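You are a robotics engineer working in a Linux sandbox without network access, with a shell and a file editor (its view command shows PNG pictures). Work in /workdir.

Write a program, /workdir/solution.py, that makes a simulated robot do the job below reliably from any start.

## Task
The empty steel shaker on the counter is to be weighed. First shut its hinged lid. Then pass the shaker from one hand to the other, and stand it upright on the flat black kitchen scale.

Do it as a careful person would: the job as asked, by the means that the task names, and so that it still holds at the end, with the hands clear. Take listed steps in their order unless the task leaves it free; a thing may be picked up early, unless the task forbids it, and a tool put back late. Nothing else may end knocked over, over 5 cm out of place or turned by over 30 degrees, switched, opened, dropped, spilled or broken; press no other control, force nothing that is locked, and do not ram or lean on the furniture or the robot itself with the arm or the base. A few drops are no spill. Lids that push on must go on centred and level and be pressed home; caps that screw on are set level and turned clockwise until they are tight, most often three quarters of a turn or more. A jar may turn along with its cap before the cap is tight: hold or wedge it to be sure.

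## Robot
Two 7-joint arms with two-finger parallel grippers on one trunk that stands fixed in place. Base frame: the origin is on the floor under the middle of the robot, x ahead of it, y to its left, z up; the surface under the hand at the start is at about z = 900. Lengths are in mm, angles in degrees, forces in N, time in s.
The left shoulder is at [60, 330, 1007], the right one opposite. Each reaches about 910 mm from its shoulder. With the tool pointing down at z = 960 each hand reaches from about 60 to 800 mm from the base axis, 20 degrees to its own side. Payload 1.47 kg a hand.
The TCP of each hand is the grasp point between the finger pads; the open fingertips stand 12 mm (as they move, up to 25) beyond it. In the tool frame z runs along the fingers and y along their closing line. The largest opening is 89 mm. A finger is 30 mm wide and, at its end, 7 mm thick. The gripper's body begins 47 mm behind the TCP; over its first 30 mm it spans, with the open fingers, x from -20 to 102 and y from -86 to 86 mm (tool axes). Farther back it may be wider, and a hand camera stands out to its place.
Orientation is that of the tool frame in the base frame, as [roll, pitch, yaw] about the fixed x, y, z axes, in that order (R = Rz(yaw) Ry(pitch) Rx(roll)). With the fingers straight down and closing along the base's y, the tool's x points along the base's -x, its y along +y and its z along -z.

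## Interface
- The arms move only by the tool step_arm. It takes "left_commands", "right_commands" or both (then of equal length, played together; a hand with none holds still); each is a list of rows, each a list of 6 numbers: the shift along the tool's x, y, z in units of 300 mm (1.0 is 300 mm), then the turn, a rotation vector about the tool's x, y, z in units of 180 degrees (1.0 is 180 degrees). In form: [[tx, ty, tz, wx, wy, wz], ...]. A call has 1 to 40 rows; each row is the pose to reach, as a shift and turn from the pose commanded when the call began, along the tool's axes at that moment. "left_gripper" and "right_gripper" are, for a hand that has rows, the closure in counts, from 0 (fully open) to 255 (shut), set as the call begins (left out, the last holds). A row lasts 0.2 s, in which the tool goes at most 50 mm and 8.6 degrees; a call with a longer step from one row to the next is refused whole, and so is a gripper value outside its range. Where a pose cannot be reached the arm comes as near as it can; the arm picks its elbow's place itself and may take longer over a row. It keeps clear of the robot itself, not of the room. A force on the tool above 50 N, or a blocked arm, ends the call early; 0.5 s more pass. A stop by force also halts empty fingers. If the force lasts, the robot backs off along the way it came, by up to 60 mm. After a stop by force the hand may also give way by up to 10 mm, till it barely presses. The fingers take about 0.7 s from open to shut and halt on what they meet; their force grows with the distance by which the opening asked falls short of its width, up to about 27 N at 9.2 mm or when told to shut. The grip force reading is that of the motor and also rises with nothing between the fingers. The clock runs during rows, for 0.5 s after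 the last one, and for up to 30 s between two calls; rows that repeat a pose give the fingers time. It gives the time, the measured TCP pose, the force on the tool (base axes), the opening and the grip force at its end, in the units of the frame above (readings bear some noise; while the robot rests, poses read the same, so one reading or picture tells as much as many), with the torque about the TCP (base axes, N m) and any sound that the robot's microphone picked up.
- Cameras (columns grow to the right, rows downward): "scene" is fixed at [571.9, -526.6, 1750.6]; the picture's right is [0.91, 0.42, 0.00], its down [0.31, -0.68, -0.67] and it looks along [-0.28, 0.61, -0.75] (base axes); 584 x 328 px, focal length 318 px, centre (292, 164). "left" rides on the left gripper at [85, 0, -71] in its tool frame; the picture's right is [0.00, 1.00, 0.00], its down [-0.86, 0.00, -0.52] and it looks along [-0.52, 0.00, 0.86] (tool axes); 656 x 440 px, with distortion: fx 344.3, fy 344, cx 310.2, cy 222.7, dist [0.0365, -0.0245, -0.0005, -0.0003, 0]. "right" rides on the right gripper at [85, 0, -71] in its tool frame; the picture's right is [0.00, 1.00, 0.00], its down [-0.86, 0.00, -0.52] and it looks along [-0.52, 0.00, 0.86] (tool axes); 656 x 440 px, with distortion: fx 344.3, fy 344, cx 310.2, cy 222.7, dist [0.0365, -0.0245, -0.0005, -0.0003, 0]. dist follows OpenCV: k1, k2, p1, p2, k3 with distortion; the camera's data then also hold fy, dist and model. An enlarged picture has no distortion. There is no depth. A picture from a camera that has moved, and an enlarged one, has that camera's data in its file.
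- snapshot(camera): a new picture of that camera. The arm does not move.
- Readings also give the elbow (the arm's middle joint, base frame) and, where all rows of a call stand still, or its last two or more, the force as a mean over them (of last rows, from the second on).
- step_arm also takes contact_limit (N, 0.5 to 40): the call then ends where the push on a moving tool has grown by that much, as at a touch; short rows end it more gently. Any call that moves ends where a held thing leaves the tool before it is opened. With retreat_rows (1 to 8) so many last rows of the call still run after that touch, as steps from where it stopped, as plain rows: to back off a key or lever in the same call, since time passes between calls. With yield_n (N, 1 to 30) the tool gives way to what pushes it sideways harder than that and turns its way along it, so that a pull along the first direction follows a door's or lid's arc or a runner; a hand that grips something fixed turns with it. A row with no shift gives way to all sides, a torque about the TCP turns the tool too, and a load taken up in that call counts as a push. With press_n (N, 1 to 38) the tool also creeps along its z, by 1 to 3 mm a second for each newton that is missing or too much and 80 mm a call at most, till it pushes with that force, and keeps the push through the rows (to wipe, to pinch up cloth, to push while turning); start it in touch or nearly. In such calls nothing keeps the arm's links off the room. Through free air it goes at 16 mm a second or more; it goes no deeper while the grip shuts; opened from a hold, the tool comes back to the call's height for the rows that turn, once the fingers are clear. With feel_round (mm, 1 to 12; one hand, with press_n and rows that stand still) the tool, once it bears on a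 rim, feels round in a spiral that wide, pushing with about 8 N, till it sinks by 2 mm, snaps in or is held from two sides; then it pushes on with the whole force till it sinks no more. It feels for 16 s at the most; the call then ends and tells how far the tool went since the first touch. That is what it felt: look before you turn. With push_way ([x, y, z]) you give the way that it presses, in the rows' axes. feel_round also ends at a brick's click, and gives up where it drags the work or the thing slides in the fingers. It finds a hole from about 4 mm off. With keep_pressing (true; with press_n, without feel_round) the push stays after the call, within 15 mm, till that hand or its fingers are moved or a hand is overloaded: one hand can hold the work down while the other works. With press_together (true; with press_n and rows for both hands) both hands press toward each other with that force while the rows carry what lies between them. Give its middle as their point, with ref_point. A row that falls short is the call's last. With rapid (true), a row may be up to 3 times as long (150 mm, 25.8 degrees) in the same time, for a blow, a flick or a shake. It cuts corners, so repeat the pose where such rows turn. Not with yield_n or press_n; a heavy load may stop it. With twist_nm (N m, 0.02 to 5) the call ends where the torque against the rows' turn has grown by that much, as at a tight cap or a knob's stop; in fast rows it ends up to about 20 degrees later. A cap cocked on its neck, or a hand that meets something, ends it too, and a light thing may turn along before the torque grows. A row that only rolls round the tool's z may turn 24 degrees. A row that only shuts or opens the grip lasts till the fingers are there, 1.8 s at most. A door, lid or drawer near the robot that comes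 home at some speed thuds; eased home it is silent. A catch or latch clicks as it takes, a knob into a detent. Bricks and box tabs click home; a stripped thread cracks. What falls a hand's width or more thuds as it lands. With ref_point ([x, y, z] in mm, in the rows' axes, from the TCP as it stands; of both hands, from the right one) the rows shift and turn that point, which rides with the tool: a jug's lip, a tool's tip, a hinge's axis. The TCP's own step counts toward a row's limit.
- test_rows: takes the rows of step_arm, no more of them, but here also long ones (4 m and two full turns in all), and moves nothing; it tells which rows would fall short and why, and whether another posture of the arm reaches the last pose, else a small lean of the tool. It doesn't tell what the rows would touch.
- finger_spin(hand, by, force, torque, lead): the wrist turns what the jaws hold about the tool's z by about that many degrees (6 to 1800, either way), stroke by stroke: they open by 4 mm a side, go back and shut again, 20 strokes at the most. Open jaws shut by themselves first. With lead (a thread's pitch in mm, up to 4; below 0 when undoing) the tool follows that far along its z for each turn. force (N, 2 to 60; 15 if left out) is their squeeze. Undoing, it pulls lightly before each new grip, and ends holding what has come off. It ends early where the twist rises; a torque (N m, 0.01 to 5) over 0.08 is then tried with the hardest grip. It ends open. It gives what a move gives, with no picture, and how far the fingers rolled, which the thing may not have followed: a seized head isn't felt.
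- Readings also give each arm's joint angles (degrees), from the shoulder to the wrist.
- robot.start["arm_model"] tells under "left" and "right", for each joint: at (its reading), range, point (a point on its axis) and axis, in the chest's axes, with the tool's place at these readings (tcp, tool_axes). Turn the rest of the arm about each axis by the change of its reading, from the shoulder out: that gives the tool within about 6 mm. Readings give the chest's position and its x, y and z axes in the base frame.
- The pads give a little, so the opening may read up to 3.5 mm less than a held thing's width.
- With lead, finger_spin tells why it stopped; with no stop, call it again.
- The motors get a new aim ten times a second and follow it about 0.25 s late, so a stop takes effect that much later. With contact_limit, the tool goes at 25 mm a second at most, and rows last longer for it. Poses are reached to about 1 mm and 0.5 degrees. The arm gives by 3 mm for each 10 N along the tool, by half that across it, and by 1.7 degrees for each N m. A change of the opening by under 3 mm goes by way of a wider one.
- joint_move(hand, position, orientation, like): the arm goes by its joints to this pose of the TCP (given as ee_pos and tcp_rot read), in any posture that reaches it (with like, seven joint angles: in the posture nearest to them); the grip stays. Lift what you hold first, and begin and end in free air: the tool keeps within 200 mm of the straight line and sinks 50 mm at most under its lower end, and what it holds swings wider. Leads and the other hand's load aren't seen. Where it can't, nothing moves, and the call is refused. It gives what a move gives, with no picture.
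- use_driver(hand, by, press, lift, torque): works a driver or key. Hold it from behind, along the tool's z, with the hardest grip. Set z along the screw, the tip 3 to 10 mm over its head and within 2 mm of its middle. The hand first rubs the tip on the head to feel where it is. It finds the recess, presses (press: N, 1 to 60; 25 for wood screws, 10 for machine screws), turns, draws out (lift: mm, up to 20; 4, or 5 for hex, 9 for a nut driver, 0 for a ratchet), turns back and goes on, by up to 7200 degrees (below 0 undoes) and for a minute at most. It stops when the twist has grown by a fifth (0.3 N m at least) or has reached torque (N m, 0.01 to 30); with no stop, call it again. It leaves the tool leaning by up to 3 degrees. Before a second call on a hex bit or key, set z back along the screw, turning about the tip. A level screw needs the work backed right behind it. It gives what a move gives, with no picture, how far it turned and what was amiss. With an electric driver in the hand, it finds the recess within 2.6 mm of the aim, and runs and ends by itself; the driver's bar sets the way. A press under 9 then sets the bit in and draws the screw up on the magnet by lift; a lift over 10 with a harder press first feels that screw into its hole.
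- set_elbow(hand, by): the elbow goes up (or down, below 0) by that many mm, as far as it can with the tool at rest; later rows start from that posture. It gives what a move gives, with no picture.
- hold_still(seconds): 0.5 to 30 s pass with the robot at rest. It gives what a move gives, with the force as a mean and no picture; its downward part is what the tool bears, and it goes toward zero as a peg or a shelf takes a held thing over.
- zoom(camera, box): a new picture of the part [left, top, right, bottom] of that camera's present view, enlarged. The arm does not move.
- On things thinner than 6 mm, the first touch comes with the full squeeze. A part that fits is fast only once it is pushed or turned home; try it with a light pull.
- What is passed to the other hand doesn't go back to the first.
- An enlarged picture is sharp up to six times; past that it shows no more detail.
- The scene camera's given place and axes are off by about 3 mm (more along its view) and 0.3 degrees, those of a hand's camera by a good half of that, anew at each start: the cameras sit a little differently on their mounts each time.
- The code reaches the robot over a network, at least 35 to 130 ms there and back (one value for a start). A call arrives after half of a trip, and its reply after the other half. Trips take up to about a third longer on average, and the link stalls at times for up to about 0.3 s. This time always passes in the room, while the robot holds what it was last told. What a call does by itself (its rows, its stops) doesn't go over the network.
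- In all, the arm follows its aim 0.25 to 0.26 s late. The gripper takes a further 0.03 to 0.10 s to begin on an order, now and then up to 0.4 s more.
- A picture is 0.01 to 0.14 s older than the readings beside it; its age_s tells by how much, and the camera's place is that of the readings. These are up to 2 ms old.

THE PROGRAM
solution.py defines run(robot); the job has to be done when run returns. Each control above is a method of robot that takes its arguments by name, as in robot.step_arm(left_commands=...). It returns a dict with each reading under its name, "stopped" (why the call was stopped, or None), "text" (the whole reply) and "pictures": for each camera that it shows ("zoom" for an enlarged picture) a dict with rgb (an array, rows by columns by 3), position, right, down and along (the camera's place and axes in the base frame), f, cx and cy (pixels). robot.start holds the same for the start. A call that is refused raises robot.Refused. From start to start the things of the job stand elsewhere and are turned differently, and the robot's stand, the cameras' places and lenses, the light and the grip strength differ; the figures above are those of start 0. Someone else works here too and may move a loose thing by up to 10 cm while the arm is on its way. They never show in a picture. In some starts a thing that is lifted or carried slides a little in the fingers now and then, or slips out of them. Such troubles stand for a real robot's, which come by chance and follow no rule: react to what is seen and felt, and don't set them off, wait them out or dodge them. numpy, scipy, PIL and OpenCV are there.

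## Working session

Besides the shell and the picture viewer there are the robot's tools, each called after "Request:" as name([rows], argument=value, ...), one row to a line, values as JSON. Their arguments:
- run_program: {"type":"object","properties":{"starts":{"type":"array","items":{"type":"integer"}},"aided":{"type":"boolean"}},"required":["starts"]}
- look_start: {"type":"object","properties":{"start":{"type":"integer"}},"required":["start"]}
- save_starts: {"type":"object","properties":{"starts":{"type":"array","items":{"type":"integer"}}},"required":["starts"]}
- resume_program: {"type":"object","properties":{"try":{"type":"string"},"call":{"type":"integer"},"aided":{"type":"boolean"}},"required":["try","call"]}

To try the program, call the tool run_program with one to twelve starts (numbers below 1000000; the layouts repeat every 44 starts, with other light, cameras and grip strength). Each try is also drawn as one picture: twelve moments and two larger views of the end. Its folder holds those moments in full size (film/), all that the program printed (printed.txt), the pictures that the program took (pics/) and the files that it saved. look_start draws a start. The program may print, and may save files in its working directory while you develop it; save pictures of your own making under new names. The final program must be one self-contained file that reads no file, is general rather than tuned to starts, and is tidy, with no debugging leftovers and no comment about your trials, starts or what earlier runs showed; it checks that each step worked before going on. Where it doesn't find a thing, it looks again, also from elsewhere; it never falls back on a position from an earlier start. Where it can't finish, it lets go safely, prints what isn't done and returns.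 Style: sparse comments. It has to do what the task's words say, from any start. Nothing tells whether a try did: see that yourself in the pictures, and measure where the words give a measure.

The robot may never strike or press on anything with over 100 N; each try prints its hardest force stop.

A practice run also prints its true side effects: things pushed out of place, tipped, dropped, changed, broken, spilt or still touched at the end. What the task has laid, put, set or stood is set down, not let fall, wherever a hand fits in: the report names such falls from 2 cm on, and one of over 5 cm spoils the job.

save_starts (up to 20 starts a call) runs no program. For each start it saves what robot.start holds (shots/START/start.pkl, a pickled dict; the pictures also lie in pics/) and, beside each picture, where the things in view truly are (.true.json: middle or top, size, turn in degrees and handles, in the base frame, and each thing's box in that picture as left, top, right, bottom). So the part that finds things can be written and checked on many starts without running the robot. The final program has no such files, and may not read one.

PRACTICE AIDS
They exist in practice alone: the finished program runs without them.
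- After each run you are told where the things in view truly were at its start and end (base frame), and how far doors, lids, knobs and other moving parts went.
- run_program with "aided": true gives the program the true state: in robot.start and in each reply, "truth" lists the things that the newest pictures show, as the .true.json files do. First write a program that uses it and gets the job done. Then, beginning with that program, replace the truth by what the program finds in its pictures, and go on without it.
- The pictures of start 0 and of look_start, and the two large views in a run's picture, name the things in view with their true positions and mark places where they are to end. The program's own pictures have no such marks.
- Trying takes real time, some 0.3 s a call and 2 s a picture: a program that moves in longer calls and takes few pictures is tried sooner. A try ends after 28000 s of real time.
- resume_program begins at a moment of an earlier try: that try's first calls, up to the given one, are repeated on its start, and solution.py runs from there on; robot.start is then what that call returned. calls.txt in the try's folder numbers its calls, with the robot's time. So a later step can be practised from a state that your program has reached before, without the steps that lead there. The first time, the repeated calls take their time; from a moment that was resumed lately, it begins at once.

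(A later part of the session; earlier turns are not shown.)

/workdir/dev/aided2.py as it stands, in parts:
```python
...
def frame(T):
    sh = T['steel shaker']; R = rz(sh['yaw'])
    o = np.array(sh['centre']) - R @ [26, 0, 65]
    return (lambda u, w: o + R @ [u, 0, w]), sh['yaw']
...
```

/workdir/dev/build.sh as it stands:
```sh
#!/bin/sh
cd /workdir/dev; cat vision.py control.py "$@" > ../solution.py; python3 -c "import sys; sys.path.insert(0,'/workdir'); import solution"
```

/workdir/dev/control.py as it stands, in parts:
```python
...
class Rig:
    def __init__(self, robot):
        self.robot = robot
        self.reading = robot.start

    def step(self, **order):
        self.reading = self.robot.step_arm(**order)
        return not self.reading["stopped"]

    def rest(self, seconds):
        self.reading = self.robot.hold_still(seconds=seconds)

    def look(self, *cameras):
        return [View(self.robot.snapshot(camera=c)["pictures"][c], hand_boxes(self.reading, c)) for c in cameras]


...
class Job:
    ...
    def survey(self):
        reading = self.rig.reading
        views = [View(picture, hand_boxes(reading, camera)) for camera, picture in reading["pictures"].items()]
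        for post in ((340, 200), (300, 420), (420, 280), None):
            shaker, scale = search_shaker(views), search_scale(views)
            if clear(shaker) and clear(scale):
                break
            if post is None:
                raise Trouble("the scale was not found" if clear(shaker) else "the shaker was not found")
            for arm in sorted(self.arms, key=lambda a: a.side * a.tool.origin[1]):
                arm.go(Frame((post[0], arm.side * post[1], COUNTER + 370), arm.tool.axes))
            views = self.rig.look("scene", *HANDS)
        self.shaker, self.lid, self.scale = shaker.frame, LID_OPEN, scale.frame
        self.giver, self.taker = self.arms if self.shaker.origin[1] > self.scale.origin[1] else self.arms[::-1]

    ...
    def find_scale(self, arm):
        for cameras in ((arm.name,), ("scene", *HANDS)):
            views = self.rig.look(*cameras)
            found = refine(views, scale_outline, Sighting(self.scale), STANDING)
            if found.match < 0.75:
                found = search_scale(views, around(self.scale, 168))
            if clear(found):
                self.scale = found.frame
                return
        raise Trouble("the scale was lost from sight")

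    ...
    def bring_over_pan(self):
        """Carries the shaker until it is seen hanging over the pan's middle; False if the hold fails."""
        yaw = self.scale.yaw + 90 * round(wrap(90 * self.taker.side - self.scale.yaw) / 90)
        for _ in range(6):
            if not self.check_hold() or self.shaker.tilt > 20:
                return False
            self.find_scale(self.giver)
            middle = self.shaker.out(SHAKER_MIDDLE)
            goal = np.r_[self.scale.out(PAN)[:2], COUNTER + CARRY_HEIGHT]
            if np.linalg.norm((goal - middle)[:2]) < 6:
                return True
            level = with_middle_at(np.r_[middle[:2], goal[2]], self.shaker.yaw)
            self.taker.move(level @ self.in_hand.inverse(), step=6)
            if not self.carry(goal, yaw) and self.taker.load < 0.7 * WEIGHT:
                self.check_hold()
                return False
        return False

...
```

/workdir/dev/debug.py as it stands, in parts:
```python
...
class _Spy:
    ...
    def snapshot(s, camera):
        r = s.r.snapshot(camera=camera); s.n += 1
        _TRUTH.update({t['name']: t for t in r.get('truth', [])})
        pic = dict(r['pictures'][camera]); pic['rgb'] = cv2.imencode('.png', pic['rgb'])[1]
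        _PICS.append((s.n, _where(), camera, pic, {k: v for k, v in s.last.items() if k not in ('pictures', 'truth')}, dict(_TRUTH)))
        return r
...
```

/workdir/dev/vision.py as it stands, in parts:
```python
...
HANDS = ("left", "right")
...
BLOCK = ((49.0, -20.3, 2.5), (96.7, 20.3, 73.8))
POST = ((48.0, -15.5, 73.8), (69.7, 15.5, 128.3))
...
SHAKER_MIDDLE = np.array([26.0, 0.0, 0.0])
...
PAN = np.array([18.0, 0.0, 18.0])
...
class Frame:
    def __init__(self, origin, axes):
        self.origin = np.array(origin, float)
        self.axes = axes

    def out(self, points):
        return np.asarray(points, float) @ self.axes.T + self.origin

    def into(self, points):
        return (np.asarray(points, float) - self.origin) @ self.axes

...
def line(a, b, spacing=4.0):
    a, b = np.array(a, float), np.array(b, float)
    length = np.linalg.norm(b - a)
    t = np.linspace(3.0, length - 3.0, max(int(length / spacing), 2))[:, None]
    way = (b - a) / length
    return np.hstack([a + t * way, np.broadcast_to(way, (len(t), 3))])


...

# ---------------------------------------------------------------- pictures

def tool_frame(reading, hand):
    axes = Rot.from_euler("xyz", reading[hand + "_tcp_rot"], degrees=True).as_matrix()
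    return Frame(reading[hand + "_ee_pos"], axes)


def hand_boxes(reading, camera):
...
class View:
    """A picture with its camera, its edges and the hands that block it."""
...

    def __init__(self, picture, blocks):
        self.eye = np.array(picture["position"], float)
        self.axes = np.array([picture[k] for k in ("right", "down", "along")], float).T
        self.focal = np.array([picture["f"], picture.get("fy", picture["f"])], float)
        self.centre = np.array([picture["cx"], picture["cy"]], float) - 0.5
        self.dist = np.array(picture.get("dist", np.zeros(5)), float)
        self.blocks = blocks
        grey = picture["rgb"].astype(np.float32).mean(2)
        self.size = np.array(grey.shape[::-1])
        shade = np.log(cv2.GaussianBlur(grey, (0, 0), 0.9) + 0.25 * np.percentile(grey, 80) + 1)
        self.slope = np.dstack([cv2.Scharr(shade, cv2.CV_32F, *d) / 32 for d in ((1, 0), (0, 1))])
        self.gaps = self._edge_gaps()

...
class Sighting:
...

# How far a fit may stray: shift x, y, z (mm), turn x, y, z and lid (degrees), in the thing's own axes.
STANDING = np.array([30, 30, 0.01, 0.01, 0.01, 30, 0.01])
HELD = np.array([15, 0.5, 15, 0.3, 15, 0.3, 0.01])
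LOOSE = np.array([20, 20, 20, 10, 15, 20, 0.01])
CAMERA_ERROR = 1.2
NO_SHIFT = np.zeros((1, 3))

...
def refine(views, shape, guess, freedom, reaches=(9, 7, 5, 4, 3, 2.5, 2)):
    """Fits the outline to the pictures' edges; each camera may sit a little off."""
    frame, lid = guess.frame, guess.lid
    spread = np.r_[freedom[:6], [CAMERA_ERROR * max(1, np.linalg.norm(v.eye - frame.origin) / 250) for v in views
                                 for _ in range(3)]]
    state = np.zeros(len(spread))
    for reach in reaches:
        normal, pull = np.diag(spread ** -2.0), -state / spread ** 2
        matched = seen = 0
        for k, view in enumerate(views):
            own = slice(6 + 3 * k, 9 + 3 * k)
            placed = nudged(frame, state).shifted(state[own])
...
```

View /workdir/dev/v.jpg

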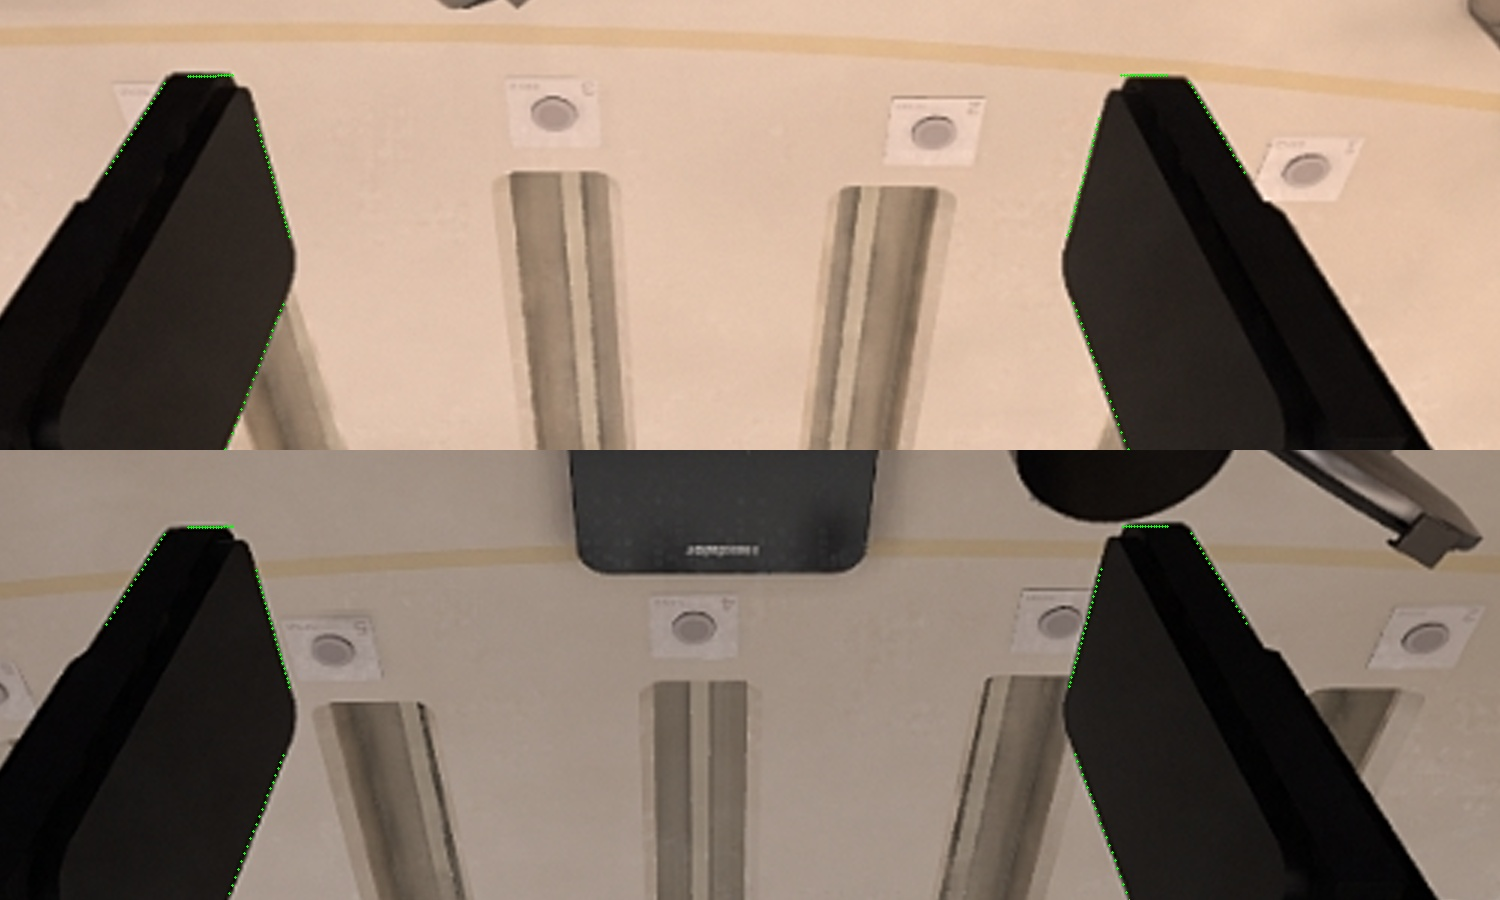

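```bash
cd /workdir/dev; python3 - <<'EOF'
s=open('vision.py').read()
s=s.replace('''

# ---------------------------------------------------------------- pictures
''','''

def finger_outline(eye, lid=None):
    """The fully open fingers as their own hand's camera sees them, in the tool frame."""
    ends = [((-12, 44.45, 10.1), (12, 44.45, 10.1)), ((-14.1, 44.45, 8), (-14.1, 44.45, -22)),
            ((15.05, 43, 10.1), (15.05, 54, 10.1)), ((15.05, 51.9, 12), (15.05, 51.9, -6))]
    return np.vstack([line(*np.multiply(pair, (1, side, 1)), 1.0) for pair in ends for side in (-1, 1)])


# ---------------------------------------------------------------- pictures
''')
s=s.replace('''    def __init__(self, picture, blocks):
        self.eye = np.array(picture["position"], float)''','''    def __init__(self, picture, blocks, correction=0.0):
        self.eye = np.array(picture["position"], float) + correction''')
s=s.replace('''# How far a fit may stray: shift x, y, z (mm), turn x, y, z and lid (degrees), in the thing's own axes.
STANDING = np.array([30, 30, 0.01, 0.01, 0.01, 30, 0.01])
HELD = np.array([15, 0.5, 15, 0.3, 15, 0.3, 0.01])
LOOSE = np.array([20, 20, 20, 10, 15, 20, 0.01])
CAMERA_ERROR = 1.2
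NO_SHIFT = np.zeros((1, 3))''','''# How far a fit may stray: shift x, y, z (mm) and turn x, y, z (degrees), in the thing's own axes.
STANDING = (30, 30, 0.01, 0.01, 0.01, 30)
HELD = (15, 0.5, 15, 0.3, 15, 0.5)
LOOSE = (20, 20, 20, 10, 15, 20)
UNTURNED = (20, 20, 20, 0.01, 0.01, 0.01)
CAMERA_ERROR = 0.7''')
s=s.replace("np.r_[freedom[:6], [CAMERA_ERROR * max(1, np.linalg.norm(v.eye - frame.origin) / 250)","np.r_[freedom, [CAMERA_ERROR * max(1, np.linalg.norm(v.eye - frame.origin) / 160)")
open('vision.py','w').write(s)
s=open('control.py').read()
s=s.replace('''        self.reading = robot.start

''','''        self.reading = robot.start
        self.mounts = {hand: self.mount_error(hand) for hand in HANDS}

    def mount_error(self, hand):
        """How far the hand's camera sits from its given place, judged by where it sees the fingers."""
        tool = tool_frame(self.reading, hand)
        view = View(self.reading["pictures"][hand], [])
        fit = refine([view], finger_outline, Sighting(tool), UNTURNED, (6, 5, 4, 3, 2, 1.5, 1))
        error = -tool.into(fit.frame.origin)
        return error if fit.match > 0.6 and np.linalg.norm(error) < 8 else np.zeros(3)

''')
s=s.replace('''    def look(self, *cameras):
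        return [View(self.robot.snapshot(camera=c)["pictures"][c], hand_boxes(self.reading, c)) for c in cameras]
''','''    def view(self, camera, reply):
        correction = tool_frame(self.reading, camera).axes @ self.mounts[camera] if camera in HANDS else 0.0
        return View(reply["pictures"][camera], hand_boxes(self.reading, camera), correction)

    def look(self, *cameras):
        return [self.view(camera, self.robot.snapshot(camera=camera)) for camera in cameras]
''')
s=s.replace('''        reading = self.rig.reading
        views = [View(picture, hand_boxes(reading, camera)) for camera, picture in reading["pictures"].items()]
''','''        views = [self.rig.view(camera, self.rig.reading) for camera in ("scene", *HANDS)]
''')
s=s.replace('''            found = refine(views, scale_outline''','''            for view in views:
                view.blocks.append((self.shaker, [BLOCK, POST, ((-42, -42, 0), (42, 42, 135))]))
            found = refine(views, scale_outline''')
s=s.replace('''            self.find_scale(self.giver)
            middle = self.shaker.out(SHAKER_MIDDLE)
''','''            middle = self.shaker.out(SHAKER_MIDDLE)
            if np.linalg.norm((self.scale.out(PAN) - middle)[:2]) < 40:
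                self.find_scale(self.giver)
''')
open('control.py','w').write(s)
EOF
./build.sh debug.py
cat > brief.py <<'EOF'
import sys,glob,re
for d in sorted(glob.glob(f'/workdir/runs/{sys.argv[1]}*'),key=lambda x:int(x.split('start')[1])):
    L=open(d+'/log.txt').read().split('\n'); print('==',d.split('/')[-1],open(d+'/printed.txt').read().strip()[-150:])
    for l in L:
        if len(sys.argv)>2 and re.search(sys.argv[2],l): print(re.sub(r'<\w+|the force on the tool | true','',re.sub(r'\[[-\d ]{15,}\] ?$','',l)).strip()[:170])
EOF
```

```text
(no output)
```

Request:
run_program(starts=[0,4,6,11,12,30], aided=true)

```text
start 0: the program ran to its end; ended at 101 s after 52 calls; force stops 0; side effects: none; picture: runs/009_start0/film.png
truly, at the start (base frame, mm): shaker lid middle [380.0, 209.0, 1088.0], turned to 100.0 degrees (shut 0.0, open 100.0); steel shaker middle [405.0, 233.0, 965.0], turned -136.0 degrees; kitchen scale pan top [460.0, -150.0, 918.0], turned -90.0 degrees; kitchen scale tare button middle [356.0, -205.0, 919.0], slid to -0.0 (shut 0.0, open 2.0); kitchen scale middle [442.0, -150.0, 909.0], turned -90.0 degrees
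truly, at the end (base frame, mm): shaker lid middle [443.0, 81.0, 1027.0], turned to -0.0 degrees (shut 0.0, open 100.0); steel shaker middle [443.0, 62.0, 965.0], turned -90.0 degrees; kitchen scale pan top [460.0, -150.0, 918.0], turned -90.0 degrees; kitchen scale middle [442.0, -150.0, 909.0], turned -90.0 degrees; lane three send button middle [657.0, 170.0, 902.0], slid to -0.0 (shut 0.0, open 2.0); lane four send button middle [661.0, -61.0, 902.0], slid to -0.0 (shut 0.0, open 2.0); kitchen scale tare button middle [356.0, -205.0, 919.0], slid to -0.0 (shut 0.0, open 2.0)
truly, parts that move: shaker lid turns from 0 (shut) to 100 (open) degrees: 100 at the start, -0 to 100 on the way, -0 at the end; kitchen scale tare button slides from 0 (shut) to 2 (open) mm: -0 at the start, -0 to -0 on the way, -0 at the end; lane five send button slides from 0 (shut) to 2 (open) mm: -0 at the start, -0 to -0 on the way, -0 at the end; lane three send button slides from 0 (shut) to 2 (open) mm: -0 at the start, -0 to -0 on the way, -0 at the end; lane two send button slides from 0 (shut) to 2 (open) mm: -0 at the start, -0 to -0 on the way, -0 at the end; lane four send button slides from 0 (shut) to 2 (open) mm: -0 at the start, -0 to -0 on the way, -0 at the end
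Not done: standing it on the scale (the right hand did not get where it was sent).

start 4: the program ran to its end; ended at 103 s after 56 calls; force stops 1, the hardest at 50 N; side effects: none; picture: runs/009_start4/film.png
truly, at the start (base frame, mm): shaker lid middle [482.0, 159.0, 1088.0], turned to 100.0 degrees (shut 0.0, open 100.0); steel shaker middle [449.0, 164.0, 965.0], turned -9.0 degrees; kitchen scale pan top [508.0, -143.0, 918.0], turned -90.0 degrees; kitchen scale middle [490.0, -143.0, 909.0], turned -90.0 degrees; kitchen scale tare button middle [404.0, -198.0, 919.0], slid to -0.0 (shut 0.0, open 2.0); lane four send button middle [661.0, -12.0, 902.0], slid to -0.0 (shut 0.0, open 2.0)
truly, at the end (base frame, mm): shaker lid middle [506.0, -121.0, 1045.0], turned to -0.0 degrees (shut 0.0, open 100.0); steel shaker middle [506.0, -141.0, 983.0], turned -90.0 degrees; kitchen scale pan top [508.0, -143.0, 918.0], turned -90.0 degrees; kitchen scale tare button middle [404.0, -198.0, 919.0], slid to -0.0 (shut 0.0, open 2.0); kitchen scale middle [490.0, -143.0, 909.0], turned -90.0 degrees; lane three send button middle [657.0, 220.0, 902.0], slid to -0.0 (shut 0.0, open 2.0); sponge middle [420.0, -560.0, 916.0]; lane five send button middle [679.0, -244.0, 902.0], slid to -0.0 (shut 0.0, open 2.0); lane four send button middle [661.0, -12.0, 902.0], slid to -0.0 (shut 0.0, open 2.0); lane six send button middle [713.0, -477.0, 902.0], slid to -0.0 (shut 0.0, open 2.0)
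truly, parts that move: shaker lid turns from 0 (shut) to 100 (open) degrees: 100 at the start, -0 to 100 on the way, -0 at the end; kitchen scale tare button slides from 0 (shut) to 2 (open) mm: -0 at the start, -0 to -0 on the way, -0 at the end; lane four send button slides from 0 (shut) to 2 (open) mm: -0 at the start, -0 to -0 on the way, -0 at the end; lane five send button slides from 0 (shut) to 2 (open) mm: -0 at the start, -0 to -0 on the way, -0 at the end; lane six send button slides from 0 (shut) to 2 (open) mm: -0 at the start, -0 to -0 on the way, -0 at the end; lane three send button slides from 0 (shut) to 2 (open) mm: -0 at the start, -0 to -0 on the way, -0 at the end; lane two send button slides from 0 (shut) to 2 (open) mm: -0 at the start, -0 to -0 on the way, -0 at the end
Done: the lid is shut, and the shaker has changed hands and stands on the scale.

start 6: the program ran to its end; ended at 141 s after 79 calls; force stops 0; side effects: none; picture: runs/009_start6/film.png
truly, at the start (base frame, mm): shaker lid middle [449.0, 235.0, 1088.0], turned to 100.0 degrees (shut 0.0, open 100.0); steel shaker middle [483.0, 231.0, 965.0], turned 174.0 degrees; kitchen scale pan top [508.0, -223.0, 918.0], turned -90.0 degrees; kitchen scale tare button middle [404.0, -278.0, 919.0], slid to -0.0 (shut 0.0, open 2.0); kitchen scale middle [490.0, -223.0, 909.0], turned -90.0 degrees
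truly, at the end (base frame, mm): shaker lid middle [508.0, -205.0, 1045.0], turned to -0.0 degrees (shut 0.0, open 100.0); steel shaker middle [508.0, -225.0, 983.0], turned -91.0 degrees; kitchen scale tare button middle [404.0, -278.0, 919.0], slid to -0.0 (shut 0.0, open 2.0); sponge middle [420.0, -560.0, 916.0]; kitchen scale middle [490.0, -223.0, 909.0], turned -90.0 degrees; lane three send button middle [657.0, 220.0, 902.0], slid to -0.0 (shut 0.0, open 2.0); lane four send button middle [661.0, -12.0, 902.0], slid to -0.0 (shut 0.0, open 2.0); lane six send button middle [713.0, -477.0, 902.0], slid to -0.0 (shut 0.0, open 2.0); lane five send button middle [679.0, -244.0, 902.0], slid to -0.0 (shut 0.0, open 2.0)
truly, parts that move: shaker lid turns from 0 (shut) to 100 (open) degrees: 100 at the start, -0 to 100 on the way, -0 at the end; kitchen scale tare button slides from 0 (shut) to 2 (open) mm: -0 at the start, -0 to -0 on the way, -0 at the end; lane six send button slides from 0 (shut) to 2 (open) mm: -0 at the start, -0 to -0 on the way, -0 at the end; lane five send button slides from 0 (shut) to 2 (open) mm: -0 at the start, -0 to -0 on the way, -0 at the end; lane three send button slides from 0 (shut) to 2 (open) mm: -0 at the start, -0 to -0 on the way, -0 at the end; lane two send button slides from 0 (shut) to 2 (open) mm: -0 at the start, -0 to -0 on the way, -0 at the end; lane four send button slides from 0 (shut) to 2 (open) mm: -0 at the start, -0 to -0 on the way, -0 at the end
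Done: the lid is shut, and the shaker has changed hands and stands on the scale.

start 11: the program ran to its end; ended at 116 s after 56 calls; force stops 0; side effects: none; picture: runs/009_start11/film.png
truly, at the start (base frame, mm): shaker lid middle [535.0, 484.0, 1088.0], turned to 100.0 degrees (shut 0.0, open 100.0); steel shaker middle [516.0, 512.0, 965.0], turned -56.0 degrees; kitchen scale pan top [458.0, 18.0, 918.0], turned -90.0 degrees; kitchen scale tare button middle [354.0, -37.0, 919.0], slid to -0.0 (shut 0.0, open 2.0); kitchen scale middle [440.0, 18.0, 909.0], turned -90.0 degrees
truly, at the end (base frame, mm): shaker lid middle [459.0, 40.0, 1045.0], turned to -0.0 degrees (shut 0.0, open 100.0); steel shaker middle [459.0, 20.0, 983.0], turned -90.0 degrees; kitchen scale tare button middle [354.0, -37.0, 919.0], slid to -0.0 (shut 0.0, open 2.0); kitchen scale middle [440.0, 18.0, 909.0], turned -90.0 degrees; lane two send button middle [621.0, 402.0, 902.0], slid to -0.0 (shut 0.0, open 2.0); lane four send button middle [611.0, -61.0, 902.0], slid to -0.0 (shut 0.0, open 2.0); lane three send button middle [607.0, 170.0, 902.0], slid to -0.0 (shut 0.0, open 2.0); lane five send button middle [629.0, -294.0, 902.0], slid to -0.0 (shut 0.0, open 2.0)
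truly, parts that move: shaker lid turns from 0 (shut) to 100 (open) degrees: 100 at the start, -0 to 100 on the way, -0 at the end; kitchen scale tare button slides from 0 (shut) to 2 (open) mm: -0 at the start, -0 to -0 on the way, -0 at the end; lane four send button slides from 0 (shut) to 2 (open) mm: -0 at the start, -0 to -0 on the way, -0 at the end; lane five send button slides from 0 (shut) to 2 (open) mm: -0 at the start, -0 to -0 on the way, -0 at the end; lane two send button slides from 0 (shut) to 2 (open) mm: -0 at the start, -0 to -0 on the way, -0 at the end; lane one send button slides from 0 (shut) to 2 (open) mm: -0 at the start, -0 to -0 on the way, -0 at the end; lane three send button slides from 0 (shut) to 2 (open) mm: -0 at the start, -0 to -0 on the way, -0 at the end
Done: the lid is shut, and the shaker has changed hands and stands on the scale.

start 12: the program ran to its end; ended at 105 s after 57 calls; force stops 0; side effects: none; picture: runs/009_start12/film.png
truly, at the start (base frame, mm): shaker lid middle [414.0, -61.0, 1088.0], turned to 100.0 degrees (shut 0.0, open 100.0); steel shaker middle [395.0, -33.0, 965.0], turned -55.0 degrees; kitchen scale pan top [458.0, -266.0, 918.0], turned -90.0 degrees; kitchen scale tare button middle [354.0, -321.0, 919.0], slid to -0.0 (shut 0.0, open 2.0); kitchen scale middle [440.0, -266.0, 909.0], turned -90.0 degrees; lane three send button middle [607.0, 170.0, 902.0], slid to -0.0 (shut 0.0, open 2.0); lane four send button middle [611.0, -62.0, 902.0], slid to -0.0 (shut 0.0, open 2.0)
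truly, at the end (base frame, mm): shaker lid middle [442.0, 72.0, 1027.0], turned to -0.0 degrees (shut 0.0, open 100.0); steel shaker middle [442.0, 52.0, 965.0], turned -90.0 degrees; kitchen scale pan top [458.0, -266.0, 918.0], turned -90.0 degrees; lane four send button middle [611.0, -62.0, 902.0], slid to -0.0 (shut 0.0, open 2.0); lane three send button middle [607.0, 170.0, 902.0], slid to -0.0 (shut 0.0, open 2.0); kitchen scale middle [440.0, -266.0, 909.0], turned -90.0 degrees; kitchen scale tare button middle [354.0, -321.0, 919.0], slid to -0.0 (shut 0.0, open 2.0); lane five send button middle [629.0, -294.0, 902.0], slid to -0.0 (shut 0.0, open 2.0)
truly, parts that move: shaker lid turns from 0 (shut) to 100 (open) degrees: 100 at the start, -0 to 100 on the way, -0 at the end; kitchen scale tare button slides from 0 (shut) to 2 (open) mm: -0 at the start, -0 to -0 on the way, -0 at the end; lane three send button slides from 0 (shut) to 2 (open) mm: -0 at the start, -0 to -0 on the way, -0 at the end; lane four send button slides from 0 (shut) to 2 (open) mm: -0 at the start, -0 to -0 on the way, -0 at the end; lane six send button slides from 0 (shut) to 2 (open) mm: -0 at the start, -0 to -0 on the way, -0 at the end; lane five send button slides from 0 (shut) to 2 (open) mm: -0 at the start, -0 to -0 on the way, -0 at the end; sugar syrup pump slides from 0 (shut) to 18 (open) mm: -0 at the start, -0 to -0 on the way, -0 at the end; lane two send button slides from 0 (shut) to 2 (open) mm: -0 at the start, -0 to -0 on the way, -0 at the end
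Not done: standing it on the scale (the right hand did not get where it was sent).

start 30: the program ran to its end; ended at 120 s after 62 calls; force stops 1, the hardest at 50 N; side effects: none; picture: runs/009_start30/film.png
truly, at the start (base frame, mm): shaker lid middle [375.0, 479.0, 1088.0], turned to 100.0 degrees (shut 0.0, open 100.0); steel shaker middle [341.0, 483.0, 965.0], turned -7.0 degrees; kitchen scale pan top [458.0, 87.0, 918.0], turned -90.0 degrees; kitchen scale tare button middle [354.0, 32.0, 919.0], slid to -0.0 (shut 0.0, open 2.0); kitchen scale middle [440.0, 87.0, 909.0], turned -90.0 degrees
truly, at the end (base frame, mm): shaker lid middle [459.0, 109.0, 1045.0], turned to -0.0 degrees (shut 0.0, open 100.0); steel shaker middle [459.0, 89.0, 983.0], turned -90.0 degrees; kitchen scale tare button middle [354.0, 32.0, 919.0], slid to -0.0 (shut 0.0, open 2.0); kitchen scale middle [440.0, 87.0, 909.0], turned -90.0 degrees; lane two send button middle [621.0, 452.0, 902.0], slid to -0.0 (shut 0.0, open 2.0); lane four send button middle [611.0, -12.0, 902.0], slid to -0.0 (shut 0.0, open 2.0); lane three send button middle [607.0, 220.0, 902.0], slid to -0.0 (shut 0.0, open 2.0); lane five send button middle [629.0, -244.0, 902.0], slid to -0.0 (shut 0.0, open 2.0); plastic cup middle [400.0, 760.0, 944.0], turned -90.0 degrees
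truly, parts that move: shaker lid turns from 0 (shut) to 100 (open) degrees: 100 at the start, -0 to 100 on the way, -0 at the end; kitchen scale tare button slides from 0 (shut) to 2 (open) mm: -0 at the start, -0 to -0 on the way, -0 at the end; lane four send button slides from 0 (shut) to 2 (open) mm: -0 at the start, -0 to -0 on the way, -0 at the end; lane five send button slides from 0 (shut) to 2 (open) mm: -0 at the start, -0 to -0 on the way, -0 at the end; lane two send button slides from 0 (shut) to 2 (open) mm: -0 at the start, -0 to -0 on the way, -0 at the end; lane three send button slides from 0 (shut) to 2 (open) mm: -0 at the start, -0 to -0 on the way, -0 at the end; lane one send button slides from 0 (shut) to 2 (open) mm: -0 at the start, -0 to -0 on the way, -0 at the end
Done: the lid is shut, and the shaker has changed hands and stands on the scale.
```

```bash
cd /workdir; ls; ls dev runs | head -100; wc -l dev/*.py
```

```text
dev
pics
runs
shots
solution.py
start0
dev:
aided1.py
aided2.py
brief.py
build.sh
common.py
control.py
debug.py
dims.py
fing.py
log005.pkl
log006_0.pkl
log006_11.pkl
log006_21.pkl
log006_4.pkl
m0.jpg
m1.jpg
m2.jpg
m3.jpg
m4.jpg
m5.jpg
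m6.jpg
m7.jpg
mont.py
ortho.py
ov.py
summ.py
v.jpg
views6.pkl
vision.py
vt.py

runs:
004_start6
005_start6
006_start0
006_start11
006_start21
006_start4
007_start11
008_start21
009_start0
009_start11
009_start12
009_start30
009_start4
009_start6
  120 dev/aided1.py
  132 dev/aided2.py
    5 dev/brief.py
    9 dev/common.py
  477 dev/control.py
   52 dev/debug.py
   36 dev/dims.py
   38 dev/fing.py
   11 dev/mont.py
   21 dev/ortho.py
   19 dev/ov.py
   17 dev/summ.py
  400 dev/vision.py
   22 dev/vt.py
 1359 total
```

```bash
cd /workdir; cat dev/vision.py
```

```text
import cv2
import numpy as np
from scipy import ndimage
from scipy.spatial.transform import Rotation as Rot

COUNTER = 900.0
UP = np.array([0.0, 0.0, 1.0])
HANDS = ("left", "right")
WORK_AREA = ((220.0, 720.0), (-480.0, 680.0))

# Shaker frame: origin under the middle of the can, x toward the handle, z up.
# Round parts are (radius, foot, top), square ones two opposite corners.
CAN = (45.2, 0.0, 121.7)
LID = (47.0, 120.7, 128.0)
BLOCK = ((49.0, -20.3, 2.5), (96.7, 20.3, 73.8))
POST = ((48.0, -15.5, 73.8), (69.7, 15.5, 128.3))
STRAP = ((-6.0, -14.5, 130.0), (62.5, 14.5, 139.4))
HINGE = np.array([59.0, 0.0, 135.0])
SHAKER_MIDDLE = np.array([26.0, 0.0, 0.0])
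LID_OPEN, LID_ON_CATCH = 100.0, 7.0

# Scale frame: origin under its middle, x away from the display, z up.
SCALE = (110.0, 85.0, 18.0)
SCALE_CORNER = 18.0
DISPLAY = ((-101.0, -30.0, 18.0), (-73.0, 30.0, 18.0))
PAN = np.array([18.0, 0.0, 18.0])


# ---------------------------------------------------------------- geometry

def wrap(angle):
    return (angle + 180.0) % 360.0 - 180.0


def heading(v):
    return np.degrees(np.arctan2(v[1], v[0]))


def toward(angle):
    return np.array([np.cos(np.radians(angle)), np.sin(np.radians(angle)), 0.0])


def turn(rotvec):
    return Rot.from_rotvec(rotvec, degrees=True).as_matrix()


class Frame:
    def __init__(self, origin, axes):
        self.origin = np.array(origin, float)
        self.axes = axes

    def out(self, points):
        return np.asarray(points, float) @ self.axes.T + self.origin

    def into(self, points):
        return (np.asarray(points, float) - self.origin) @ self.axes

    def __matmul__(self, other):
        return Frame(self.out(other.origin), self.axes @ other.axes)

    def inverse(self):
        return Frame(self.into(np.zeros(3)), self.axes.T)

    def shifted(self, by):
        return Frame(self.origin + by, self.axes)

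    @property
    def yaw(self):
        return heading(self.axes[:, 0])

    @property
    def tilt(self):
        return np.degrees(np.arccos(np.clip(self.axes[2, 2], -1, 1)))


def upright(origin, yaw):
    return Frame(origin, turn(yaw * UP))


def about(point, rotvec):
    axes = turn(rotvec)
    return Frame(point - axes @ point, axes)


def slab(start, ray, low, high):
    ray = np.where(np.abs(ray) < 1e-9, 1e-9, ray)
    a, b = (low - start) / ray, (high - start) / ray
    return np.minimum(a, b), np.maximum(a, b)


def behind_box(points, eye, box, inset=0.6):
    enter, leave = slab(points, eye - points, np.add(box[0], inset), np.subtract(box[1], inset))
    return np.maximum(enter.max(1), 0) < np.minimum(leave.min(1), 1)


def behind_drum(points, eye, drum, inset=0.6):
    radius, foot, top = drum
    ray = eye - points
    a = (ray[:, :2] ** 2).sum(1) + 1e-9
    b = (ray[:, :2] * points[:, :2]).sum(1)
    c = (points[:, :2] ** 2).sum(1) - (radius - inset) ** 2
    root = np.sqrt(np.maximum(b * b - a * c, 0))
    enter, leave = slab(points[:, 2], ray[:, 2], foot + inset, top - inset)
    enter, leave = np.maximum(enter, (-b - root) / a), np.minimum(leave, (-b + root) / a)
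    return np.maximum(enter, 0) < np.minimum(leave, 1)


# ---------------------------------------------------------------- outlines
# An outline is an array of rows: a point on an edge, then the edge's direction.

def line(a, b, spacing=4.0):
    a, b = np.array(a, float), np.array(b, float)
    length = np.linalg.norm(b - a)
    t = np.linspace(3.0, length - 3.0, max(int(length / spacing), 2))[:, None]
    way = (b - a) / length
    return np.hstack([a + t * way, np.broadcast_to(way, (len(t), 3))])


def arc(centre, radius, start=0.0, span=360.0, count=72):
    t = np.radians(start + span * (np.arange(count) + 0.5) / count)
    c, s, zero = np.cos(t), np.sin(t), np.zeros(count)
    return np.hstack([np.add(centre, radius * np.c_[c, s, zero]), np.c_[-s, c, zero]])


def box_edges(box, foot=True, sides=True):
    (x0, y0, z0), (x1, y1, z1) = box
    corners = [(x0, y0), (x1, y0), (x1, y1), (x0, y1)]
    edges = []
    for a, b in zip(corners, corners[1:] + corners[:1]):
        edges.append(line((*a, z1), (*b, z1)))
        if foot:
            edges.append(line((*a, z0), (*b, z0)))
        if sides:
            edges.append(line((*a, z0), (*a, z1)))
    return np.vstack(edges)


def moved(edges, frame):
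    return np.hstack([frame.out(edges[:, :3]), edges[:, 3:] @ frame.axes.T])


CAN_EDGES = np.vstack([arc((0, 0, z), CAN[0]) for z in CAN[1:]])
HANDLE_EDGES = np.vstack([box_edges(BLOCK), box_edges(POST, foot=False)])
LID_EDGES = np.vstack([arc((0, 0, z), LID[0]) for z in LID[1:]] + [box_edges(STRAP, False, False)])


def can_outline(eye, lid=None):
    half = np.degrees(np.arccos(min(CAN[0] / np.hypot(*eye[:2]), 1.0)))
    feet = [CAN[0] * toward(heading(eye) + side * half) for side in (-1, 1) if half > 20]
    edges = np.vstack([CAN_EDGES] + [line(p, p + CAN[2] * UP) for p in feet])
    return edges[~behind_drum(edges[:, :3], eye, CAN, 0.1)]


def shaker_outline(eye, lid):
    swing = about(HINGE, (0, lid, 0))
    edges = np.vstack([can_outline(eye), HANDLE_EDGES, moved(LID_EDGES, swing)])
    points = edges[:, :3]
    hidden = behind_drum(points, eye, CAN) | behind_box(points, eye, BLOCK) | behind_box(points, eye, POST)
    points, eye = swing.into(points), swing.into(eye)
    hidden |= behind_drum(points, eye, LID, 0.1) | behind_box(points, eye, STRAP)
    return edges[~hidden]


def scale_rim(z):
    x, y, r = SCALE[0], SCALE[1], SCALE_CORNER
    half = np.vstack([line((x, r - y, z), (x, y - r, z), 6), arc((x - r, y - r, z), r, 0, 90, 4),
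                      line((x - r, y, z), (r - x, y, z), 6), arc((r - x, y - r, z), r, 90, 90, 4)])
    return np.vstack([half, moved(half, upright((0, 0, 0), 180))])


SCALE_TOP, SCALE_FOOT = scale_rim(SCALE[2] - 1), scale_rim(3.0)
DISPLAY_EDGES = box_edges(DISPLAY, False, False)


def scale_outline(eye, lid=None):
    outward = np.cross(SCALE_TOP[:, 3:], UP)
    facing = ((eye - SCALE_TOP[:, :3]) * outward).sum(1) > 0
    return np.vstack([SCALE_TOP[~facing], SCALE_FOOT[facing], DISPLAY_EDGES])


def finger_outline(eye, lid=None):
    """The fully open fingers as their own hand's camera sees them, in the tool frame."""
    ends = [((-12, 44.45, 10.1), (12, 44.45, 10.1)), ((-14.1, 44.45, 8), (-14.1, 44.45, -22)),
            ((15.05, 43, 10.1), (15.05, 54, 10.1)), ((15.05, 51.9, 12), (15.05, 51.9, -6))]
    return np.vstack([line(*np.multiply(pair, (1, side, 1)), 1.0) for pair in ends for side in (-1, 1)])


# ---------------------------------------------------------------- pictures

def tool_frame(reading, hand):
    axes = Rot.from_euler("xyz", reading[hand + "_tcp_rot"], degrees=True).as_matrix()
    return Frame(reading[hand + "_ee_pos"], axes)


def hand_boxes(reading, camera):
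    boxes = []
    for hand in HANDS:
        gap = reading[hand + "_grip_width"] / 2
        tip = 27 - 12 * (gap / 45) ** 2
        parts = [((-17, gap - 1, -60), (17, gap + 16, tip)), ((-17, -gap - 16, -60), (17, 1 - gap, tip)),
                 ((-20, gap, -70), (20, gap + 42, tip - 38)), ((-20, -gap - 42, -70), (20, -gap, tip - 38)),
                 ((-22, -60, -80), (22, 60, -45)), ((-45, -60, -290), (45, 60, -75))]
        if hand != camera:
            parts.append(((40, -24, -115), (105, 24, -55)))
        boxes.append((tool_frame(reading, hand), parts))
    return boxes


class View:
    """A picture with its camera, its edges and the hands that block it."""
    BINS = 12

    def __init__(self, picture, blocks, correction=0.0):
        self.eye = np.array(picture["position"], float) + correction
        self.axes = np.array([picture[k] for k in ("right", "down", "along")], float).T
        self.focal = np.array([picture["f"], picture.get("fy", picture["f"])], float)
        self.centre = np.array([picture["cx"], picture["cy"]], float) - 0.5
        self.dist = np.array(picture.get("dist", np.zeros(5)), float)
        self.blocks = blocks
        grey = picture["rgb"].astype(np.float32).mean(2)
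        self.size = np.array(grey.shape[::-1])
        shade = np.log(cv2.GaussianBlur(grey, (0, 0), 0.9) + 0.25 * np.percentile(grey, 80) + 1)
        self.slope = np.dstack([cv2.Scharr(shade, cv2.CV_32F, *d) / 32 for d in ((1, 0), (0, 1))])
        self.gaps = self._edge_gaps()

    def _edge_gaps(self):
        """For each edge direction, every pixel's distance to the nearest such edge."""
        gx, gy = self.slope[..., 0], self.slope[..., 1]
        edge = cv2.Canny((gx * 1e4).astype(np.int16), (gy * 1e4).astype(np.int16), 120, 250, L2gradient=True) > 0
        bins = np.arctan2(gy, gx) / np.pi * self.BINS
        maps = []
        for k in range(self.BINS):
            alike = np.abs((bins - k + self.BINS / 2) % self.BINS - self.BINS / 2) < 1.1
            maps.append(cv2.distanceTransform((~(edge & alike)).astype(np.uint8), cv2.DIST_L2, 3))
        return np.minimum(maps, 500)

    def project(self, points):
        local = (points - self.eye) @ self.axes
        depth = np.maximum(local[..., 2], 1.0)
        flat = local[..., :2] / depth[..., None]
        r2 = np.minimum((flat ** 2).sum(-1, keepdims=True), 1.6)
        return flat * (1 + self.dist[0] * r2 + self.dist[1] * r2 ** 2) * self.focal + self.centre, depth

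    def inside(self, pixels):
        return ((pixels > 2) & (pixels < self.size - 3)).all(-1)

    def outline(self, shape, frame, lid):
        """The shape's unblocked edge points (base frame) and their normals in the picture."""
        edges = moved(shape(frame.into(self.eye), lid), frame)
        for tool, parts in self.blocks:
            points, eye = tool.into(edges[:, :3]), tool.into(self.eye)
            edges = edges[~np.any([behind_box(points, eye, part, 0) for part in parts], 0)]
        points = edges[:, :3]
        along = self.project(points + edges[:, 3:])[0] - self.project(points)[0]
        along /= np.linalg.norm(along, axis=1, keepdims=True) + 1e-9
        return points, along[:, ::-1] * (1, -1)

    def support(self, shape, frame, lid, shifts, slack):
        """For each shift: edge points matched, points that match by chance, points in sight."""
        points, normals = self.outline(shape, frame, lid)
        bins = np.round(np.arctan2(normals[:, 1], normals[:, 0]) / np.pi * self.BINS).astype(int)
        pixels, depth = self.project(points + shifts[:, None])
        seen = self.inside(pixels)
        col, row = np.moveaxis(np.clip(np.round(pixels), 0, self.size - 1).astype(int), -1, 0)
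        width = np.hypot(slack * self.focal[0] / depth, 1.0)
        hit, chance = (np.exp(-0.5 * (self.gaps[(bins + k) % self.BINS, row, col] / width) ** 2) * seen
                       for k in (0, self.BINS // 2))
        return np.array([hit.sum(1), chance.sum(1), seen.sum(1)])

    def edge_offsets(self, pixels, normals, reach):
        """Distance along each normal to the likeliest edge within reach, and its strength."""
        t = np.linspace(-1, 1, 41)
        probes = (pixels[:, None] + (reach[:, None] * t)[..., None] * normals[:, None]).astype(np.float32)
        slope = cv2.remap(self.slope, probes[..., 0], probes[..., 1], cv2.INTER_LINEAR)
        across = np.abs((slope * normals[:, None]).sum(-1))
        across *= (across / (np.linalg.norm(slope, axis=-1) + 1e-6)) ** 6
        peak = across >= ndimage.maximum_filter1d(across, 3, axis=1)
        peak[:, [0, -1]] = False
        strength = peak * across ** 2 / (across ** 2 + 0.02 ** 2)
        best = (strength * across ** 0.3 * np.exp(-1.5 * t ** 2)).argmax(1)
        return t[best] * reach, strength[np.arange(len(best)), best]


class Sighting:
    def __init__(self, frame, lid=0.0, match=0.0, seen=0):
        self.frame, self.lid, self.match, self.seen = frame, lid, match, seen


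# How far a fit may stray: shift x, y, z (mm) and turn x, y, z (degrees), in the thing's own axes.
STANDING = (30, 30, 0.01, 0.01, 0.01, 30)
HELD = (15, 0.5, 15, 0.3, 15, 0.5)
LOOSE = (20, 20, 20, 10, 15, 20)
UNTURNED = (20, 20, 20, 0.01, 0.01, 0.01)
CAMERA_ERROR = 0.7


def nudged(frame, change):
    return frame @ about(np.array([50.0, 0, 80]), change[3:6]).shifted(change[:3])


def refine(views, shape, guess, freedom, reaches=(9, 7, 5, 4, 3, 2.5, 2)):
    """Fits the outline to the pictures' edges; each camera may sit a little off."""
    frame, lid = guess.frame, guess.lid
    spread = np.r_[freedom, [CAMERA_ERROR * max(1, np.linalg.norm(v.eye - frame.origin) / 160) for v in views
                                 for _ in range(3)]]
    state = np.zeros(len(spread))
    for reach in reaches:
        normal, pull = np.diag(spread ** -2.0), -state / spread ** 2
        matched = seen = 0
        for k, view in enumerate(views):
            own = slice(6 + 3 * k, 9 + 3 * k)
            placed = nudged(frame, state).shifted(state[own])
            points, normals = view.outline(shape, placed, lid)
            pixels, depth = view.project(points)
            keep = view.inside(pixels)
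            if keep.sum() < 10:
                continue
            points, normals, pixels = points[keep], normals[keep], pixels[keep]
            per_mm = view.focal[0] / depth[keep]
            span = np.maximum(reach * per_mm, 2.5)
            offset, strength = view.edge_offsets(pixels, normals, span)
            local = placed.into(points)
            jacobian = np.zeros((len(points), len(state)))
            for j in [*range(6), *range(own.start, own.stop)]:
                trial = state.copy()
                trial[j] += 0.1
                there = nudged(frame, trial).shifted(trial[own]).out(local)
                jacobian[:, j] = ((view.project(there)[0] - pixels) * normals).sum(1) / 0.1
            weight = strength / (1 + (3 * offset / span) ** 2) / (8 * (0.5 + (0.6 * per_mm) ** 2))
            normal += jacobian.T @ (weight[:, None] * jacobian)
            pull += jacobian.T @ (weight * offset)
            matched += ((strength > 0.2) & (np.abs(offset) < np.hypot(1.3 * per_mm, 1.0))).sum()
            seen += len(points)
        state += np.linalg.solve(normal, pull)
    return Sighting(nudged(frame, state), lid, matched / max(seen, 1), seen)


def grid(half, step):
    t = np.arange(-half, half + step / 2, step)
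    return np.array([(x, y, 0.0) for x in t for y in t])


def scores(views, shape, frame, lid, shifts, slack):
    hit, chance, seen = sum(view.support(shape, frame, lid, shifts, slack) for view in views)
    return (hit - 0.5 * chance) / (seen + 60)


def best_places(views, shape, guesses, shifts, slack, count, apart):
    """The best distinct poses among the guesses, each tried at all the shifts."""
    table = np.array([scores(views, shape, g.frame, g.lid, shifts, slack) for g in guesses])
    found = []
    for index in np.argsort(-table, axis=None)[:3000]:
        i, j = np.unravel_index(index, table.shape)
        new = Sighting(guesses[i].frame.shifted(shifts[j]), guesses[i].lid, table[i, j])
        if all(old.lid != new.lid or distance(old.frame, new.frame) > apart for old in found):
            found.append(new)
            if len(found) == count:
                break
    return found


def distance(a, b):
    marks = [(0, 0, 0), (90, 0, 0), (0, 0, 130)]
    return np.linalg.norm(a.out(marks) - b.out(marks), axis=1).max()


def tiles(area, size):
    return [(x, y) for x in np.arange(area[0][0] + size / 2, area[0][1], size)
            for y in np.arange(area[1][0] + size / 2, area[1][1], size)]


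def best_fit(views, shape, guesses, freedom):
    fits = [refine(views, shape, guess, freedom) for guess in guesses]
    return max(fits, key=lambda fit: fit.match * fit.seen / (fit.seen + 60))


def search_shaker(views, area=WORK_AREA, level=COUNTER, lids=(LID_OPEN, 0.0)):
    cells = [Sighting(upright((x, y, level), 0)) for x, y in tiles(area, 100)]
    cans = best_places(views, can_outline, cells, grid(47.5, 5), 3.5, 5, 20)
    guesses = [Sighting(upright(can.frame.origin, yaw), lid)
               for can in cans if can.match > 0.6 * cans[0].match for yaw in range(0, 360, 10) for lid in lids]
    guesses = best_places(views, shaker_outline, guesses or cans, grid(4, 4), 3.0, 4, 25)
    return best_fit(views, shaker_outline, guesses, STANDING)


def search_scale(views, area=WORK_AREA):
    cells = [Sighting(upright((x, y, COUNTER), yaw)) for x, y in tiles(area, 168) for yaw in range(-90, 90, 10)]
    rough = best_places(views, scale_outline, cells, grid(77, 14), 8.0, 3, 50)
    guesses = [Sighting(upright(g.frame.origin, g.frame.yaw + flip + d))
               for g in rough for flip in (0, 180) for d in (-4, 0, 4)]
    return best_fit(views, scale_outline, best_places(views, scale_outline, guesses, grid(12, 4), 3.0, 3, 30), STANDING)


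def track_shaker(views, frame, freedom=HELD):
    """Finds a shut shaker that may have slid down or swung between the pads."""
    guesses = [Sighting(frame @ about(np.array([60.0, 0, 80]), (0, -swing, 0))) for swing in range(-8, 29, 4)]
    ahead = toward(frame.yaw)
    shifts = np.array([a * ahead + b * UP for a in range(-16, 17, 4) for b in range(-52, 13, 4)])
    guesses = best_places(views, shaker_outline, guesses, shifts, 2.5, 3, 10)
    return best_fit(views, shaker_outline, guesses + [Sighting(frame)], freedom)
```

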